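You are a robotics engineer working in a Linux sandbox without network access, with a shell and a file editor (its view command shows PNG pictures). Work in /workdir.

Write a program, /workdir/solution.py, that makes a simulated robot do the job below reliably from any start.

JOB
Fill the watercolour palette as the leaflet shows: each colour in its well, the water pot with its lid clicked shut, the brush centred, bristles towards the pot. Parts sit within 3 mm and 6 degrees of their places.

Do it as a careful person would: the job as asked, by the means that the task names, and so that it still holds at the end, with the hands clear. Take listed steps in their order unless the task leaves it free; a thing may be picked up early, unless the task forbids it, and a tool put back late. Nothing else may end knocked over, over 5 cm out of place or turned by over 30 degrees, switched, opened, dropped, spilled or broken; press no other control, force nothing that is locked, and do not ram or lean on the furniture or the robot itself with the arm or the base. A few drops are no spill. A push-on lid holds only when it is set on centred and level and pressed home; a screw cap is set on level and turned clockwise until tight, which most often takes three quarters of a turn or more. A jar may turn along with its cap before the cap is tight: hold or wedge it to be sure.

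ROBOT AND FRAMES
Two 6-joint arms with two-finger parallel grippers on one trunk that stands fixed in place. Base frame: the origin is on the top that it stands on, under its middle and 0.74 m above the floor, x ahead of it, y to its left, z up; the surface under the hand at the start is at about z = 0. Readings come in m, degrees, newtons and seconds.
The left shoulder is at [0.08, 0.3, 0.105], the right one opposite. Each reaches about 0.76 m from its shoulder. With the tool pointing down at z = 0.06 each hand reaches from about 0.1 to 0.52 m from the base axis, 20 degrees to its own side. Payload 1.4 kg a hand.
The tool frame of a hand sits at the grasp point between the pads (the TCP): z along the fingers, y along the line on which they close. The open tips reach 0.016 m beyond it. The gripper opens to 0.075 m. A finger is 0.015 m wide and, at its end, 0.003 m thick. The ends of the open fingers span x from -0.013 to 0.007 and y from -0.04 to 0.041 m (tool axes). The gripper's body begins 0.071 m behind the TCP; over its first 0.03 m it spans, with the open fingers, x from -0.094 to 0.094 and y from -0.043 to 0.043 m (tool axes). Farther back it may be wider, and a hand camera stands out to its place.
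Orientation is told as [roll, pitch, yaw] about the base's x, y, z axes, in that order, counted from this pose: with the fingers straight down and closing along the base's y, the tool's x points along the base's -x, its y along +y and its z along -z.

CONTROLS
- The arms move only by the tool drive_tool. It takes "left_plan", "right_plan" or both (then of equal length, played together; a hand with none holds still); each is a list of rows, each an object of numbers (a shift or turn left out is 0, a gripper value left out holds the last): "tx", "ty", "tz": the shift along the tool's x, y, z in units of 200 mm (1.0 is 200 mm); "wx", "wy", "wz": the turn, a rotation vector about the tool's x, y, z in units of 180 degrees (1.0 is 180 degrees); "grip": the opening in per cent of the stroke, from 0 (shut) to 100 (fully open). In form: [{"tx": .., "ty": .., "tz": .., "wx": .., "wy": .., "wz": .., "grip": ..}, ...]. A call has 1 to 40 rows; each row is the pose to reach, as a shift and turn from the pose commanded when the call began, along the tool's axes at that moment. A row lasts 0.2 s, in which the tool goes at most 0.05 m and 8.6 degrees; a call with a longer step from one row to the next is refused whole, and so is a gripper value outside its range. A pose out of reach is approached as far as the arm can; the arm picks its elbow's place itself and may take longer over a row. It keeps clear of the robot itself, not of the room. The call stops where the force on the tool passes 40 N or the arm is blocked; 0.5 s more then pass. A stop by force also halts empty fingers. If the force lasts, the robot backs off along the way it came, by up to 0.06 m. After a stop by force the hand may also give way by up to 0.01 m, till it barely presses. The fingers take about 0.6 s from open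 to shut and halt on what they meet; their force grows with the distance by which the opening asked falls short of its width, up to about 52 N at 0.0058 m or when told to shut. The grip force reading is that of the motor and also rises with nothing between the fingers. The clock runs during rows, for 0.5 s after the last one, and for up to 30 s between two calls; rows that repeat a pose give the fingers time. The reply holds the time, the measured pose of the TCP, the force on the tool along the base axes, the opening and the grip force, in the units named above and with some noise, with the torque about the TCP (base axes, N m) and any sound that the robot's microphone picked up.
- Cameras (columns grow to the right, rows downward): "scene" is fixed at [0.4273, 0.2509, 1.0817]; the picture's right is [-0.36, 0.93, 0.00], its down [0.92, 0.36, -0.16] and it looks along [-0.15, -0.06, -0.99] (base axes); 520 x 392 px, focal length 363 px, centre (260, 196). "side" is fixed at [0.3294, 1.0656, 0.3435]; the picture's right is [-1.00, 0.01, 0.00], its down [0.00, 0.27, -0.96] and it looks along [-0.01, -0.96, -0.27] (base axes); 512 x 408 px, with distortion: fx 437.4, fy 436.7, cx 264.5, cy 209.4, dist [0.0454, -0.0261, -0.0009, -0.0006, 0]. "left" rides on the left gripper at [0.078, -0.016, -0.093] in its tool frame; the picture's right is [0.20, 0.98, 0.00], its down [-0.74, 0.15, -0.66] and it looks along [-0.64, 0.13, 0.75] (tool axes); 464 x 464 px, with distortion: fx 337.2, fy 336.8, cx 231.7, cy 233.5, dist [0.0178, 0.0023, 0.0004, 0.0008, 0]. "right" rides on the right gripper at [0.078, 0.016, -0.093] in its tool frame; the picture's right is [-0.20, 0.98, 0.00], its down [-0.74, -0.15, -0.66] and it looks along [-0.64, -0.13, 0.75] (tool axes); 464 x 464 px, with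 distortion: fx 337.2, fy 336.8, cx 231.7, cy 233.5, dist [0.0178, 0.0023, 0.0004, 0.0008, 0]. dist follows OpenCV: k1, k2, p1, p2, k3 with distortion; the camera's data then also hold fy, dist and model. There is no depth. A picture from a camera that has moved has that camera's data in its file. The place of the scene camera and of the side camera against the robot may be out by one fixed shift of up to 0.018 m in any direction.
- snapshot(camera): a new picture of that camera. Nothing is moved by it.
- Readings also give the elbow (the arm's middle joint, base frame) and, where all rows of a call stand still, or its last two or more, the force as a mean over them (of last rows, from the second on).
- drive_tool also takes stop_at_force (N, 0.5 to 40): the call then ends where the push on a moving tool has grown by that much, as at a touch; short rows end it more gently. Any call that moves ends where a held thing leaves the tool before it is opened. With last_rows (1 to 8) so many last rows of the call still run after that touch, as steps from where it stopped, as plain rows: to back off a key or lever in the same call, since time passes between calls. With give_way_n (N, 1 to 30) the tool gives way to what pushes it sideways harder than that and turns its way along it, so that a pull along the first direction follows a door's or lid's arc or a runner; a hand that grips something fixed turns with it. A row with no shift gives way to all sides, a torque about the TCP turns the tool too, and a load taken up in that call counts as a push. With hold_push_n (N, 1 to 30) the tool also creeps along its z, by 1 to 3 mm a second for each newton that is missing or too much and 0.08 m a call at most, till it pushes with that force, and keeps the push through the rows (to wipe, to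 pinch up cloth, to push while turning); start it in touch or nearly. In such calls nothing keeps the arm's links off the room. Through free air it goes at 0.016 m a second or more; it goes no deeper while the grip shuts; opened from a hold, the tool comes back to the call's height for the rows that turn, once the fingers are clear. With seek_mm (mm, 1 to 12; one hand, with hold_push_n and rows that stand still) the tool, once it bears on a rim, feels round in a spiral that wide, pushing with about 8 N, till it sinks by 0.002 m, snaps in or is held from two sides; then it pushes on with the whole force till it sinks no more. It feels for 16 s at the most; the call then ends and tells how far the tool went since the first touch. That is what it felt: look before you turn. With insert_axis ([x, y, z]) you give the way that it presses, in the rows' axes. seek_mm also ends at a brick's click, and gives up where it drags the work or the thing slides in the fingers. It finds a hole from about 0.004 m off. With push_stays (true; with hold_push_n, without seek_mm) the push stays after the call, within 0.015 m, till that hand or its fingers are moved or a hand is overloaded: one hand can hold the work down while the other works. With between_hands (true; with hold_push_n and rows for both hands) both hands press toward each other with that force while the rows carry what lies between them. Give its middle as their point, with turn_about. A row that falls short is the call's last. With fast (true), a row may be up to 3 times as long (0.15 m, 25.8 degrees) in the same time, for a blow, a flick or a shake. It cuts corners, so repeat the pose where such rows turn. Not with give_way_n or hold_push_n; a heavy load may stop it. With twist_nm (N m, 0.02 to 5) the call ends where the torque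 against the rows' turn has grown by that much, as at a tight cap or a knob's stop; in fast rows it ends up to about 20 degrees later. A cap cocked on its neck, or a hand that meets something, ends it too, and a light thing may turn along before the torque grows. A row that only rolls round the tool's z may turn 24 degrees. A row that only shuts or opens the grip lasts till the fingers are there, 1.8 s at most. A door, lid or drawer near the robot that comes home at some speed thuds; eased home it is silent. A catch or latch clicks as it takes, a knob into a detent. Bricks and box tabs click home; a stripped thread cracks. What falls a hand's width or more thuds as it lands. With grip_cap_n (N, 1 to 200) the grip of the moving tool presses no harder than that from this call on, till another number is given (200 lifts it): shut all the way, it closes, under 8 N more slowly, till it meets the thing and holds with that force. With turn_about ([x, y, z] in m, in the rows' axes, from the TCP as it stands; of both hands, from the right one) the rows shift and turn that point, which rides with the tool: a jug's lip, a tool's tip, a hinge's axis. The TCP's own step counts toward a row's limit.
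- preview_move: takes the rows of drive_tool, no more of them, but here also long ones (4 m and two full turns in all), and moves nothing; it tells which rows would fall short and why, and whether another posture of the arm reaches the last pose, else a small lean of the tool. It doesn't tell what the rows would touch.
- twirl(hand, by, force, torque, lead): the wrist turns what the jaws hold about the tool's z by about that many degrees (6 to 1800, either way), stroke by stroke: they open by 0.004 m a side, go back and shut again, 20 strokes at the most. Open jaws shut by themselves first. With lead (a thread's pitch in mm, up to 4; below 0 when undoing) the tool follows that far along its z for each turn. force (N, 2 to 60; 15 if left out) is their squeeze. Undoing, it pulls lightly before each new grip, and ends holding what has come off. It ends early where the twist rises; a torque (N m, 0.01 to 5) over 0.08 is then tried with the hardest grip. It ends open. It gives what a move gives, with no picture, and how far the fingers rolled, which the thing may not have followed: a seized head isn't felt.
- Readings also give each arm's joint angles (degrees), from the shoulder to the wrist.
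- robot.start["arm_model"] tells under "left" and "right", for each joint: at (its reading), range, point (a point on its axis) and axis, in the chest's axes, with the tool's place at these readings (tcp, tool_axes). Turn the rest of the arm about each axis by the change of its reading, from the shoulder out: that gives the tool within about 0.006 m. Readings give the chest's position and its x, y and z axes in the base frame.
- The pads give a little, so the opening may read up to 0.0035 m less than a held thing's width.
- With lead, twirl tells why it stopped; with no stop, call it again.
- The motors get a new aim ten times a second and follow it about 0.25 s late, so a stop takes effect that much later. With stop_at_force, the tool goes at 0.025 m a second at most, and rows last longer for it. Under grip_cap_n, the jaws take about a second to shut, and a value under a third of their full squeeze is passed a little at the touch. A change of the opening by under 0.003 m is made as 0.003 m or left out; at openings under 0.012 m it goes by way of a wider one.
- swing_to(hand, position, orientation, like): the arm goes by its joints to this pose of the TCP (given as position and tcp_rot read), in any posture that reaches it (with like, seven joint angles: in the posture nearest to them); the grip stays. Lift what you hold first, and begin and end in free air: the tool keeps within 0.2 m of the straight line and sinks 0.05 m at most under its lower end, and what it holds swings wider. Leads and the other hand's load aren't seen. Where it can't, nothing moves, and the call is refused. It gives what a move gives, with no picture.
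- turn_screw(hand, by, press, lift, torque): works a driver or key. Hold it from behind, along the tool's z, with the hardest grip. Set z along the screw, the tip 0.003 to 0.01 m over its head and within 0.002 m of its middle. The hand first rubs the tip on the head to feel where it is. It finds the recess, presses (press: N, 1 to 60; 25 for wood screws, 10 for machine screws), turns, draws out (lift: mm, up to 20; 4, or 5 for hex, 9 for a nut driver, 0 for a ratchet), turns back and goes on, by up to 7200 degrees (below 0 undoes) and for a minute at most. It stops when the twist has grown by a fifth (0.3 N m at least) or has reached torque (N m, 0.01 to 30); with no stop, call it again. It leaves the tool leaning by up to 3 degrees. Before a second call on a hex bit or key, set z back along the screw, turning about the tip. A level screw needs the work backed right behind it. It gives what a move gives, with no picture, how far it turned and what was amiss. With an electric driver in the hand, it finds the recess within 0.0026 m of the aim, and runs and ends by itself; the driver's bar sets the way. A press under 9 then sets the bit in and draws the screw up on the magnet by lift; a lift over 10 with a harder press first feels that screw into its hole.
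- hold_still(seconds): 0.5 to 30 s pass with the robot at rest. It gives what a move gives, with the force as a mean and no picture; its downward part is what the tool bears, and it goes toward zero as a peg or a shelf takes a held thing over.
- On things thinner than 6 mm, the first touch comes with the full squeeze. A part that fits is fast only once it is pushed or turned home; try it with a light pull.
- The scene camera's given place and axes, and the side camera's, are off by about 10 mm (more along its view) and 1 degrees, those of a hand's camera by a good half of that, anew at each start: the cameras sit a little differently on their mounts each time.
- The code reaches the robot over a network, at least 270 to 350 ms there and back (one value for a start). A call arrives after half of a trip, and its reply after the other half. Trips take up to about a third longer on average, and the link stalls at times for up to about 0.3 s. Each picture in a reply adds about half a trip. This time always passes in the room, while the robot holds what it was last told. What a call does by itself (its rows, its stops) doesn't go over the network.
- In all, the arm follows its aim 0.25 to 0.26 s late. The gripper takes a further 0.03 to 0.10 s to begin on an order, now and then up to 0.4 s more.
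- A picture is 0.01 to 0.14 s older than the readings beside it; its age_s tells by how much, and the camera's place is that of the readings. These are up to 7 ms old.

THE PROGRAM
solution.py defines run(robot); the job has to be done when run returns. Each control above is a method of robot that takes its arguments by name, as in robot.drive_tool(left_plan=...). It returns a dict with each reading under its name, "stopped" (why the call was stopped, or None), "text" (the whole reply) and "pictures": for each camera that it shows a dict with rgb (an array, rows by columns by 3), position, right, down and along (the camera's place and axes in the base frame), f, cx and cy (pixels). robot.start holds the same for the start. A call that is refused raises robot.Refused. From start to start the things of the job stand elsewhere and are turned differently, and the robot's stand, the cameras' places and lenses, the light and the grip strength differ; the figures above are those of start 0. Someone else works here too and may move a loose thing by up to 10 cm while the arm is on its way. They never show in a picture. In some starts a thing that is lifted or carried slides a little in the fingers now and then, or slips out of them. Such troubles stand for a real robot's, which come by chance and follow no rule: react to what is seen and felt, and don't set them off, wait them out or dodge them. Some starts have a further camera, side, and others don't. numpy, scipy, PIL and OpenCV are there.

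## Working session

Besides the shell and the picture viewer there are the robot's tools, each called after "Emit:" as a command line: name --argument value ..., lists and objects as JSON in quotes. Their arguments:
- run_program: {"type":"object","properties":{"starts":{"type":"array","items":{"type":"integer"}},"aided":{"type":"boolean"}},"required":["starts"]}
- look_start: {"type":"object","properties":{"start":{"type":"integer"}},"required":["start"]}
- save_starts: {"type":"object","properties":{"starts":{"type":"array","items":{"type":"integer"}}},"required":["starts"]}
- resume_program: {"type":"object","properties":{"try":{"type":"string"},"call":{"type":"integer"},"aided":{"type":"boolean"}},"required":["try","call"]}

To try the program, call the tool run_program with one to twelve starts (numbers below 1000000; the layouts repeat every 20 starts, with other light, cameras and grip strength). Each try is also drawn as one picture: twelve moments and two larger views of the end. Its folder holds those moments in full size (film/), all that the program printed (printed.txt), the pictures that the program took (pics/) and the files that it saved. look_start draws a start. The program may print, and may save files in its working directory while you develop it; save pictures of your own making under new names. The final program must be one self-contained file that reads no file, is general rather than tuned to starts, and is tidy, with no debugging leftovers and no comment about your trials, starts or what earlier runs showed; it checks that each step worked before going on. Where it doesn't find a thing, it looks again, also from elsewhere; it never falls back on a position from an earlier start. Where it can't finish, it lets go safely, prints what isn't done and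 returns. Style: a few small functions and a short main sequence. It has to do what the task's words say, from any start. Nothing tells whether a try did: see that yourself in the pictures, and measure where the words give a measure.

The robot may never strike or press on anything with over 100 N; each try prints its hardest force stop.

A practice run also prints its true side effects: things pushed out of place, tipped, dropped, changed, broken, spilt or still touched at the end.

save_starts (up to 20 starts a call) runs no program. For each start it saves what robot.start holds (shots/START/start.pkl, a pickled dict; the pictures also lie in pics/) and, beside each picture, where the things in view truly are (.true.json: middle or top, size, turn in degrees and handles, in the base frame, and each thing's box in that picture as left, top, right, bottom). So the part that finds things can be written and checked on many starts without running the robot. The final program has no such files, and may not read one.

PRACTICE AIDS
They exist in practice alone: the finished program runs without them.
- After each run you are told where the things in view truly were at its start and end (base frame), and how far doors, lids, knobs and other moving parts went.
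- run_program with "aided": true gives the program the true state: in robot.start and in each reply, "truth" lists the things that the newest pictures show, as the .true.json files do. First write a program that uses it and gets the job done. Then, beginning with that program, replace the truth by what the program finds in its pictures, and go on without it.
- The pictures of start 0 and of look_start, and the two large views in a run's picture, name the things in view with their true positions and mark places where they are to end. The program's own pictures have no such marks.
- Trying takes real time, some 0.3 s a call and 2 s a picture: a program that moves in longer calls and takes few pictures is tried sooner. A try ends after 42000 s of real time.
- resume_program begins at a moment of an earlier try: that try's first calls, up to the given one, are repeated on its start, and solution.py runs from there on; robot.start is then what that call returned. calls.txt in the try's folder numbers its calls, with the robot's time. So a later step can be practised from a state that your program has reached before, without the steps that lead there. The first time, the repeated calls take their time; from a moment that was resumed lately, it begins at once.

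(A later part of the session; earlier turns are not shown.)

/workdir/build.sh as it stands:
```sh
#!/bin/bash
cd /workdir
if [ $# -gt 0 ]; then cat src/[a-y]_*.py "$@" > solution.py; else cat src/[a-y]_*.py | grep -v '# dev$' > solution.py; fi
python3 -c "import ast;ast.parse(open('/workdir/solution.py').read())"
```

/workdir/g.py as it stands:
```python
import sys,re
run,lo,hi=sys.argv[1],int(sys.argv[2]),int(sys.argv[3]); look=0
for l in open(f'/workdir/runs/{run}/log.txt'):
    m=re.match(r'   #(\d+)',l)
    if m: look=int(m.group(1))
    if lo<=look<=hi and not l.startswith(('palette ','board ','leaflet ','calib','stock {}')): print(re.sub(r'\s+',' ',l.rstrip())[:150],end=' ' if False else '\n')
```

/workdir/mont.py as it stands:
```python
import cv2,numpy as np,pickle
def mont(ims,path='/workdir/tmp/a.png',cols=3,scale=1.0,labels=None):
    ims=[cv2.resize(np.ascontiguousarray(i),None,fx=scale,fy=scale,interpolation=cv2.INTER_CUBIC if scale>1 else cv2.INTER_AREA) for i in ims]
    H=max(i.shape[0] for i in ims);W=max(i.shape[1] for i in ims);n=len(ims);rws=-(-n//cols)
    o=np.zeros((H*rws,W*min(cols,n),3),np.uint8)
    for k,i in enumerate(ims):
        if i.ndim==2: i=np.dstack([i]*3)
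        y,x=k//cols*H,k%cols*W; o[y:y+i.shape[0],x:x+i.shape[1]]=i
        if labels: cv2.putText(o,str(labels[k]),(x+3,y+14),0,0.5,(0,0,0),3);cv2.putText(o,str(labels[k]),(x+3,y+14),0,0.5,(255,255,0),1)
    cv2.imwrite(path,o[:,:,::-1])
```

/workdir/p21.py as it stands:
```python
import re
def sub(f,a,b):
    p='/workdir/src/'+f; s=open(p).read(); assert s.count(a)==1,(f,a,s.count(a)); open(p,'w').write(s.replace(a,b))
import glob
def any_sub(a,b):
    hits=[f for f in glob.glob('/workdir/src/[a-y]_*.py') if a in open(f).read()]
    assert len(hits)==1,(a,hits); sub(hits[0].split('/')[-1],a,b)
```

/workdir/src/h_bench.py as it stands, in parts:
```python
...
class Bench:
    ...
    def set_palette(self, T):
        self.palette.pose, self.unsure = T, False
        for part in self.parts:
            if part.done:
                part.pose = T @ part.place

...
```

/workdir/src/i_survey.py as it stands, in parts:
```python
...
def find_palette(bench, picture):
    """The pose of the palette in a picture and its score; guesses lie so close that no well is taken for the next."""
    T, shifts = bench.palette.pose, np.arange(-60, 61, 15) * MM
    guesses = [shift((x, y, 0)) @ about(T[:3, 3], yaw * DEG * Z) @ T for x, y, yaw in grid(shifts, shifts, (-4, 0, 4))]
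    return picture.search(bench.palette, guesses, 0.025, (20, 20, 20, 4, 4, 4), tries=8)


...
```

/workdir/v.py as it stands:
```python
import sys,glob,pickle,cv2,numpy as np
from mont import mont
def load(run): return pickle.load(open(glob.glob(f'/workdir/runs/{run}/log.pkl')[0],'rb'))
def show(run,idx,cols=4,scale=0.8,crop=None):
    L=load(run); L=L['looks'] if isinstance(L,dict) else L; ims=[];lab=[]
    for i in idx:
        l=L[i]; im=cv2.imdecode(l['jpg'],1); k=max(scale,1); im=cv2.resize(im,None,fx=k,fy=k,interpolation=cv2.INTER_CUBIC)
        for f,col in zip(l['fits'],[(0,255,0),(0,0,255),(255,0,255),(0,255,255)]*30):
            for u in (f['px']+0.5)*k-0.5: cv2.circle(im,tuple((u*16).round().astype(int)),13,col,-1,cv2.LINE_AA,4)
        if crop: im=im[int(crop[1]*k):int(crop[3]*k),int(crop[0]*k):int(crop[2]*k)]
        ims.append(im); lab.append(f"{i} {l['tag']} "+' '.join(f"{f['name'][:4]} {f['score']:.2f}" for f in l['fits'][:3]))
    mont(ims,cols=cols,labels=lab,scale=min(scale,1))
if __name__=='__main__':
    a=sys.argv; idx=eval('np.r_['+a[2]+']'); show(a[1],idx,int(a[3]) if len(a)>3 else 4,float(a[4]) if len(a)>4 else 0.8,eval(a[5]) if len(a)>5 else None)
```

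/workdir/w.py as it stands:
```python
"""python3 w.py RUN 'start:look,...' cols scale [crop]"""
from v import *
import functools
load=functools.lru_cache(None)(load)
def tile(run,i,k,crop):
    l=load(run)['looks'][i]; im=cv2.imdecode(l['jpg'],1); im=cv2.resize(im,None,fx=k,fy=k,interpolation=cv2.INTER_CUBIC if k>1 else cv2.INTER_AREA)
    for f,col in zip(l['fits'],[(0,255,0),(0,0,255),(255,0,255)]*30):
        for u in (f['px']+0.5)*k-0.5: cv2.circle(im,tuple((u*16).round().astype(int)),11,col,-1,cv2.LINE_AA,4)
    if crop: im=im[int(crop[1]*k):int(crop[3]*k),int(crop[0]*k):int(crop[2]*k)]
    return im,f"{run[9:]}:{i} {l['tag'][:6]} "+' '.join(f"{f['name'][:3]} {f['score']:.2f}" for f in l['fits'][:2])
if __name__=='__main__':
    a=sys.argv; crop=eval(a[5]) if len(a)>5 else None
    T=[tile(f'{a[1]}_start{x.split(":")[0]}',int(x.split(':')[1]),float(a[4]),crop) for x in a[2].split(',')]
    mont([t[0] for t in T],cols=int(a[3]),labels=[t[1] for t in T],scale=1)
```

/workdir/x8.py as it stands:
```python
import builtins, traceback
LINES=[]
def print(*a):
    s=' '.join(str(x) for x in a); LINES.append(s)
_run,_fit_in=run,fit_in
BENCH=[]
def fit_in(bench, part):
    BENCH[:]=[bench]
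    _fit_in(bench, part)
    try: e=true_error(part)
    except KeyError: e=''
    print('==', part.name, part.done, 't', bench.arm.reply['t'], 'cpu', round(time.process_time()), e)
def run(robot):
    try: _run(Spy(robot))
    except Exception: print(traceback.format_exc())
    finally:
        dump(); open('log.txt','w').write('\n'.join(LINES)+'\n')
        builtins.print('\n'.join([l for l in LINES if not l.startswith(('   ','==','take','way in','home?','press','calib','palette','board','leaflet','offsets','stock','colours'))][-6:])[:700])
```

View /workdir/tmp/a.png

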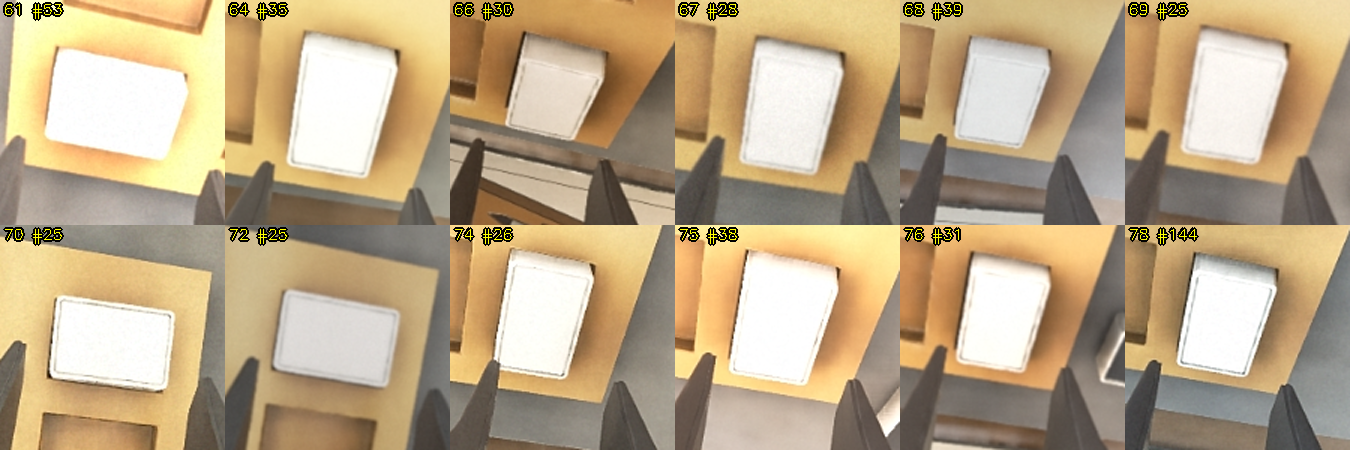

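```bash
cd /workdir; sed -n '1,16p;279,300p' runs/021_start78/log.txt | sed 's/  */ /g' | cut -c1-170; echo; python3 g.py 021_start61 20 54 | cut -c1-120; python3 - <<'EOF'
from v import *
L=load('021_start78')['looks']
print([(i,l['tag']) for i,l in enumerate(L) if 120<i<132])
EOF
```

```text
offsets mount 0.8525891949105103
palette 0.8699561680174577
board 0.8091803859566428
leaflet 0.8641043421211996
calibration view 0.8986344677119329
calibration view 0.8653239394132594
calibration view 0.8664222827075149
calibration view 0.8619096426773528
calibration view 0.876940212143184
calibration view 0.8865309081838268
calibration view 0.8437699139085952
offsets [ 0. -0.4 0.8 0.4 1. 3.5] 0.0007540663959547916
palette 0.8683992027470159
board 0.8103576433921063
leaflet 0.8656863663401894
stock {'white pan': 6.7, 'yellow pan': 4.9, 'orange pan': 4.9, 'red pan': 3.2, 'pink pan': 4.0, 'purple pan': 4.4, 'blue pan': 3.3, 'green pan': 2.8, 'brown pan': 5.8, 'b
== black pan True t 715.9 cpu 73 
 #123 check_palette palette 0.67 [ 0. 0. -0. -0. -0. -0.] 
colours [14. 7.2 5.6 4.3 1.5 6.4 7.1 6.9 5. 1.5]
 #124 sees yellow pan 0.83 [-0.6 1. 0.2 1.5 3. 0.6] 
 mismatch 2.3
take yellow pan 14.8 (3, 0, (0, 0), 3, 20)
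 #125 sees yellow pan 0.85 [ 1.7 0.5 0.3 -0.3 0.5 -0.6] 
 mismatch 2.4
 #126 sees yellow pan 0.85 [ 0.6 0.1 -0.3 -0.2 0.4 -0.1] 
 mismatch 2.5
 #127 sees yellow pan 0.86 [ 0.3 0.3 0.1 -0.3 0.5 0.1] 
 mismatch 2.4
 #128 check_held yellow pan 0.69 [-0.4 -0.2 0.2 -0.9 1.6 -0.7] 
way in 9.4
palette 0.55325370387553
board 0.832694007353526
leaflet 0.8073749565024557
stock {'white pan': 4.4, 'yellow pan': 4.4, 'orange pan': 5.5, 'pink pan': 5.5, 'purple pan': 7.4}
 #133 sees white pan 0.78 [-2.7 -1. 1.4 -2.4 1.1 1.1] in palette [-0.9 2.5 -3.9]
 mismatch 0.1
take white pan 27.3 (0, 0, (0, 0), 3, 20)
 #134 sees white pan 0.87 [ 1.3 1.3 0.3 1.2 0.1 -1. ] in palette [-2.2 1.2 -3.6]

 #27 sees white pan 0.73 [ 1.1 -0. 0. -0.8 -1.2 0.6]
 mismatch 0.1
take white pan 1.2 (2, 0, (0, 0), 0, 20)
 #28 sees white pan 0.43 [-2. -1. -0.5 -0.3 -1.2 -0.2]
 mismatch 0.1
 #29 sees white pan 0.66 [-0.2 -0.7 -0.9 -1.3 0. 0.9]
 mismatch 0.2
 #30 sees white pan 0.67 [ 0.3 0.5 -0.2 -0.5 0.3 -0.1]
 mismatch 0.4
 #31 sees white pan 0.69 [-0.3 -0.3 -0. -0.9 0. 0.3]
 mismatch 0.3
 #32 check_held white pan 0.56 [-0. 1.1 -0.9 -7.7 -0.4 0.2]
way in 0.3
 #33 check_held white pan 0.61 [ 0.1 0.4 -0.5 0.3 0.1 0. ] in palette [ 1. -3.9 29.2]
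 #33 check_palette palette 0.84 [-1.6 -1.4 -0. 0. -0.1 0.1]
 #34 check_held white pan 0.62 [ 0. 0.1 -0.1 -0. -0.1 -0.2] in palette [-1.1 -2.8 10.8]
 #34 check_palette palette 0.78 [ 0.9 0.5 0.1 0. -0. -0.1]
 #35 check_held white pan 0.61 [ 0. -0.1 0.1 0.1 -0.2 -0.2] in palette [-1.6 -3.3 14.4]
 #35 check_palette palette 0.81 [-0.4 -0.4 0.2 -0.1 -0. 0. ]
 height 2.9
 #36 check_palette palette 0.78 [-0.3 0. -0.9 0.3 -0. -0. ]
 #36 sees white pan 0.53 [-0.4 2. 6.1 5.1 2.1 0.8] in palette [-0.4 2. 6.1]
 mismatch 0.1
home? white pan [-0.4 2. 6.1 5.1 2.1 0.8]
 #37 check_palette palette 0.82 [ 0.3 -0.4 0.2 -0.2 0.3 0.1]
 #37 sees white pan 0.81 [-1.2 4. 2.9 7.4 -0.7 1. ] in palette [-1.2 4. 2.9]
 mismatch 0.1
home? white pan [-1.2 4. 2.9 7.4 -0.7 1. ]
attempt: the white pan does not sit in its place
 #38 sees white pan 0.75 [ 1.7 1.5 1. -0.1 -1.1 -2.7] in palette [0.4 5.4 4.1]
 mismatch 0.1
take white pan 4.3 (2, 0, (0, 0), 0, 20)
 #39 sees white pan 0.49 [-0.8 -0.8 -0.2 -0.6 -2.2 1.7] in palette [-0.4 4.7 3.8]
 mismatch 0.1
 #40 sees white pan 0.69 [ 1.2 0.5 0.1 0.4 4.2 -0.2] in palette [0.9 5.1 4. ]
 mismatch 0.3
 #41 sees white pan 0.72 [-0.4 -0.8 0. -0.2 -0.7 0.6] in palette [0.4 4.3 4. ]
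 mismatch 0.7
 #42 sees white pan 0.72 [ 0.1 0.4 0. 0.3 -0. 0.1] in palette [0.5 4.6 4. ]
 mismatch 0.4
 #43 check_held white pan 0.61 [ 0.3 -0.1 0.7 2.6 -0.1 -0. ] in palette [-1.5 3.2 26.2]
way in inf
stock {'white pan': 4.7}
 #45 sees white pan 0.83 [ 1.5 1. -0.6 -2. -5.7 0.1]
 mismatch 0.1
take white pan 3.3 (3, 0, (0, 0), 0, 20)
 #46 sees white pan 0.53 [-0.6 0.5 -0.3 -1.1 -1.7 0.1]
 mismatch 0.1
 #47 sees white pan 0.57 [ 0.7 -0.6 -0.7 -1.2 -3.4 0.1]
 mismatch 0.1
 #48 sees white pan 0.61 [-0.2 0.2 -0.1 -0.7 -3.1 -0.2]
 mismatch 0.2
 #49 check_held white pan 0.63 [-0.2 0.1 -1.2 0. 0.5 -0.6]
way in 1.3
 #50 check_held white pan 0.59 [ 0.2 0. 0.4 0.1 -0.6 -0.2] in palette [ 0. 1.1 29.9]
 #50 check_palette palette 0.87 [-0.1 -1.1 -0.6 -0.1 0.1 0.1]
 #51 check_held white pan 0.64 [-0.1 0. -0.1 0.2 -1. -0.2] in palette [-2.8 2. 15.4]
 #51 check_palette palette 0.86 [ 0.7 0.2 0.1 -0. 0. -0.1]
 #52 check_held white pan 0.64 [ 0. 0. 0.1 0.2 -0.9 -0.1] in palette [-1.8 1.4 13.5]
 #52 check_palette palette 0.86 [ 0.4 -0.1 0.1 -0.1 -0. -0. ]
 height 0.8
 #53 check_palette palette 0.77 [-0.2 1.3 -0. 0.1 -0. -0.1]
 #53 sees white pan 0.45 [ 0.7 -0.2 1.9 -0.9 -1.6 0.4] in palette [ 0.7 -0.2 1.9]
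 mismatch 0.1
home? white pan [ 0.7 -0.2 1.9 0.1 -0.1 0.4]
== white pan True t 341.9 cpu 72
 #54 sees yellow pan 0.67 [ 0.6 -5.4 -4.4 -1.7 -1. 1.1]
 mismatch 1.3
take yellow pan 9.1 (0, -25, (0, 0), 0, 20)
[(121, 'insert'), (122, 'attempt'), (123, 'view'), (124, 'view'), (125, 'close_in'), (126, 'close_in'), (127, 'close_in'), (128, 'take'), (129, 'view'), (130, 'view'), (131, 'view')]
```

```bash
cd /workdir; python3 - <<'EOF'
from w import *
T=[tile('021_start78',123,1,None),tile('021_start78',122,1,None),tile('021_start61',27,1,None)]
L=load('021_start61')['looks']
for i in (37,45,48):
    f=[f for f in L[i]['fits'] if f['name']=='white pan'][0]; c=np.clip(f['px'].mean(0).astype(int),77,387)
    im=cv2.imdecode(L[i]['jpg'],1)[c[1]-77:c[1]+77,c[0]-77:c[0]+77].astype(float)
    im=np.clip((im-200)*255/55,0,255).astype(np.uint8); T.append((cv2.resize(im,(464,464),interpolation=cv2.INTER_CUBIC),f'61:{i} contrast raised'))
mont([t[0] for t in T],cols=3,labels=[t[1] for t in T],scale=1)
EOF
```

```text
(no output)
```

View /workdir/tmp/a.png

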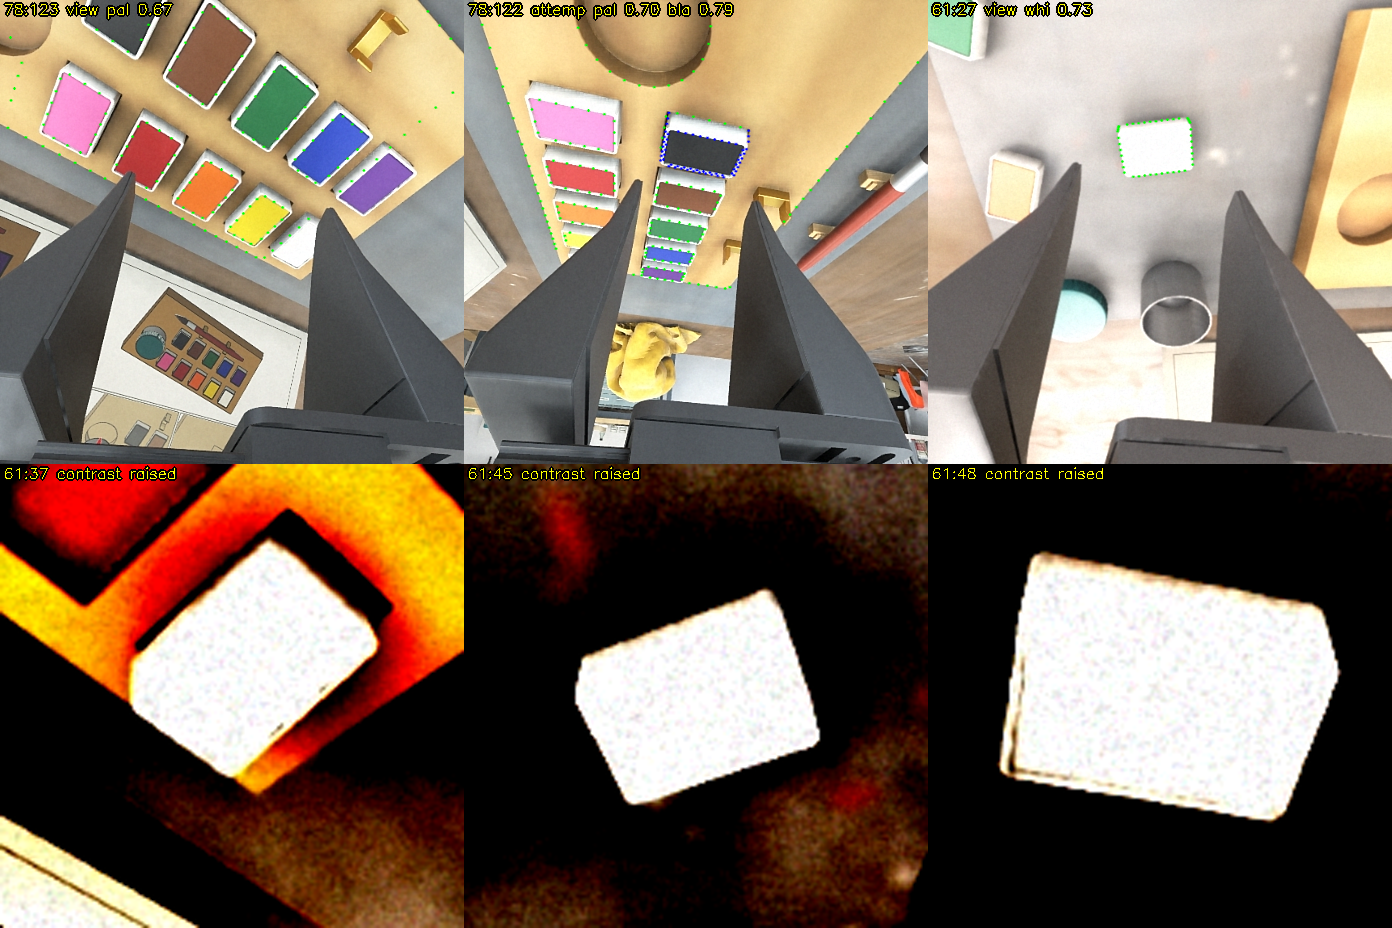

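```bash
cd /workdir; cat > e3.py <<'EOF'
from p21 import *
any_sub('''    T, score = find_palette(bench, picture)
    bench.set_palette(T if score > 0.58 else bench.palette.pose)
''','')
EOF
python3 e3.py; cat t22.py; python3 t22.py 021_start76 107 109 | cut -c1-220; grep -n -B1 -A1 'not get\|short' runs/021_start76/calls.txt | head; grep -h 'calibration view' runs/021_*/log.txt | awk '{print $3}' | sort -n | head -5; grep -h 'centred' runs/021_*/log.txt | awk '{printf "%.1f ",$3}'
```

```text
from lib import *
import sys
run=sys.argv[1]; st=int(run.split('start')[1])
L=load(run); arm=Arm(FakeRobot(st%20))
lo,hi=int(sys.argv[2]),int(sys.argv[3])
for m in L['moves']:
    if lo<=m['look']<=hi:
        A=arm.chain.forward(m['postures'][-1]); B=arm.chain.forward(m['q1'])
        print(m['look'],m['tag'],len(m['postures']),'aim',(A[:3,3]*1000).round(0),'err',((B-A)[:3,3]*1000).round(1),'dq',np.degrees(m['q1']-m['postures'][-1]).round(1),'q',np.degrees(m['q1']).round(0),m['f'])
107 travel 10 aim [542. 236.  83.] err [-1.4  0.4 -0.3] dq [-0.  -0.8  1.6 -0.9 -0.1 -0.5] q [ 5. 48. 46. 72. 88. 24.] [-2.9, 0.9, -1.9]
108 travel 5 aim [546. 232.  66.] err [16.1 -1.1 -1.3] dq [-0.1 -0.6  1.7 -5.  -0.2 -0.2] q [ 5. 57. 33. 79. 92. 50.] [-8.8, 0.7, -3.1]
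108 travel 23 aim [544. 228.  81.] err [ 8.8 -1.8 -0.1] dq [-0.1  1.  -1.8 -0.9 -0.3  0.5] q [ 13.  51.  41.  82.  88. -92.] [5.9, -1.6, -1.2]
109 travel 4 aim [546. 232.  69.] err [-0.9 -0.4 -3.4] dq [ 0.1  0.6 -0.3  0.4  0.   0.3] q [  12.   45.   56.   76.   89. -112.] [1.6, -0.8, 0.3]
0.7253555354561506
0.7757399056175603
0.7831721399413578
0.8028146169214941
0.8044315579325186
-0.3 -0.4 1.1 1.1 -0.4 -0.3 0.0 -0.0 -0.2 -0.2 1.3 1.3 -1.6 -0.9 -0.9 -0.4 -0.5 -0.2 -0.3 0.6 0.6 -0.1 -0.1 -0.3 -0.4 
```

```bash
cd /workdir; ./build.sh dev.py x8.py; rm -rf old/src_022; cp -r src old/src_022
```

```text
(no output)
```

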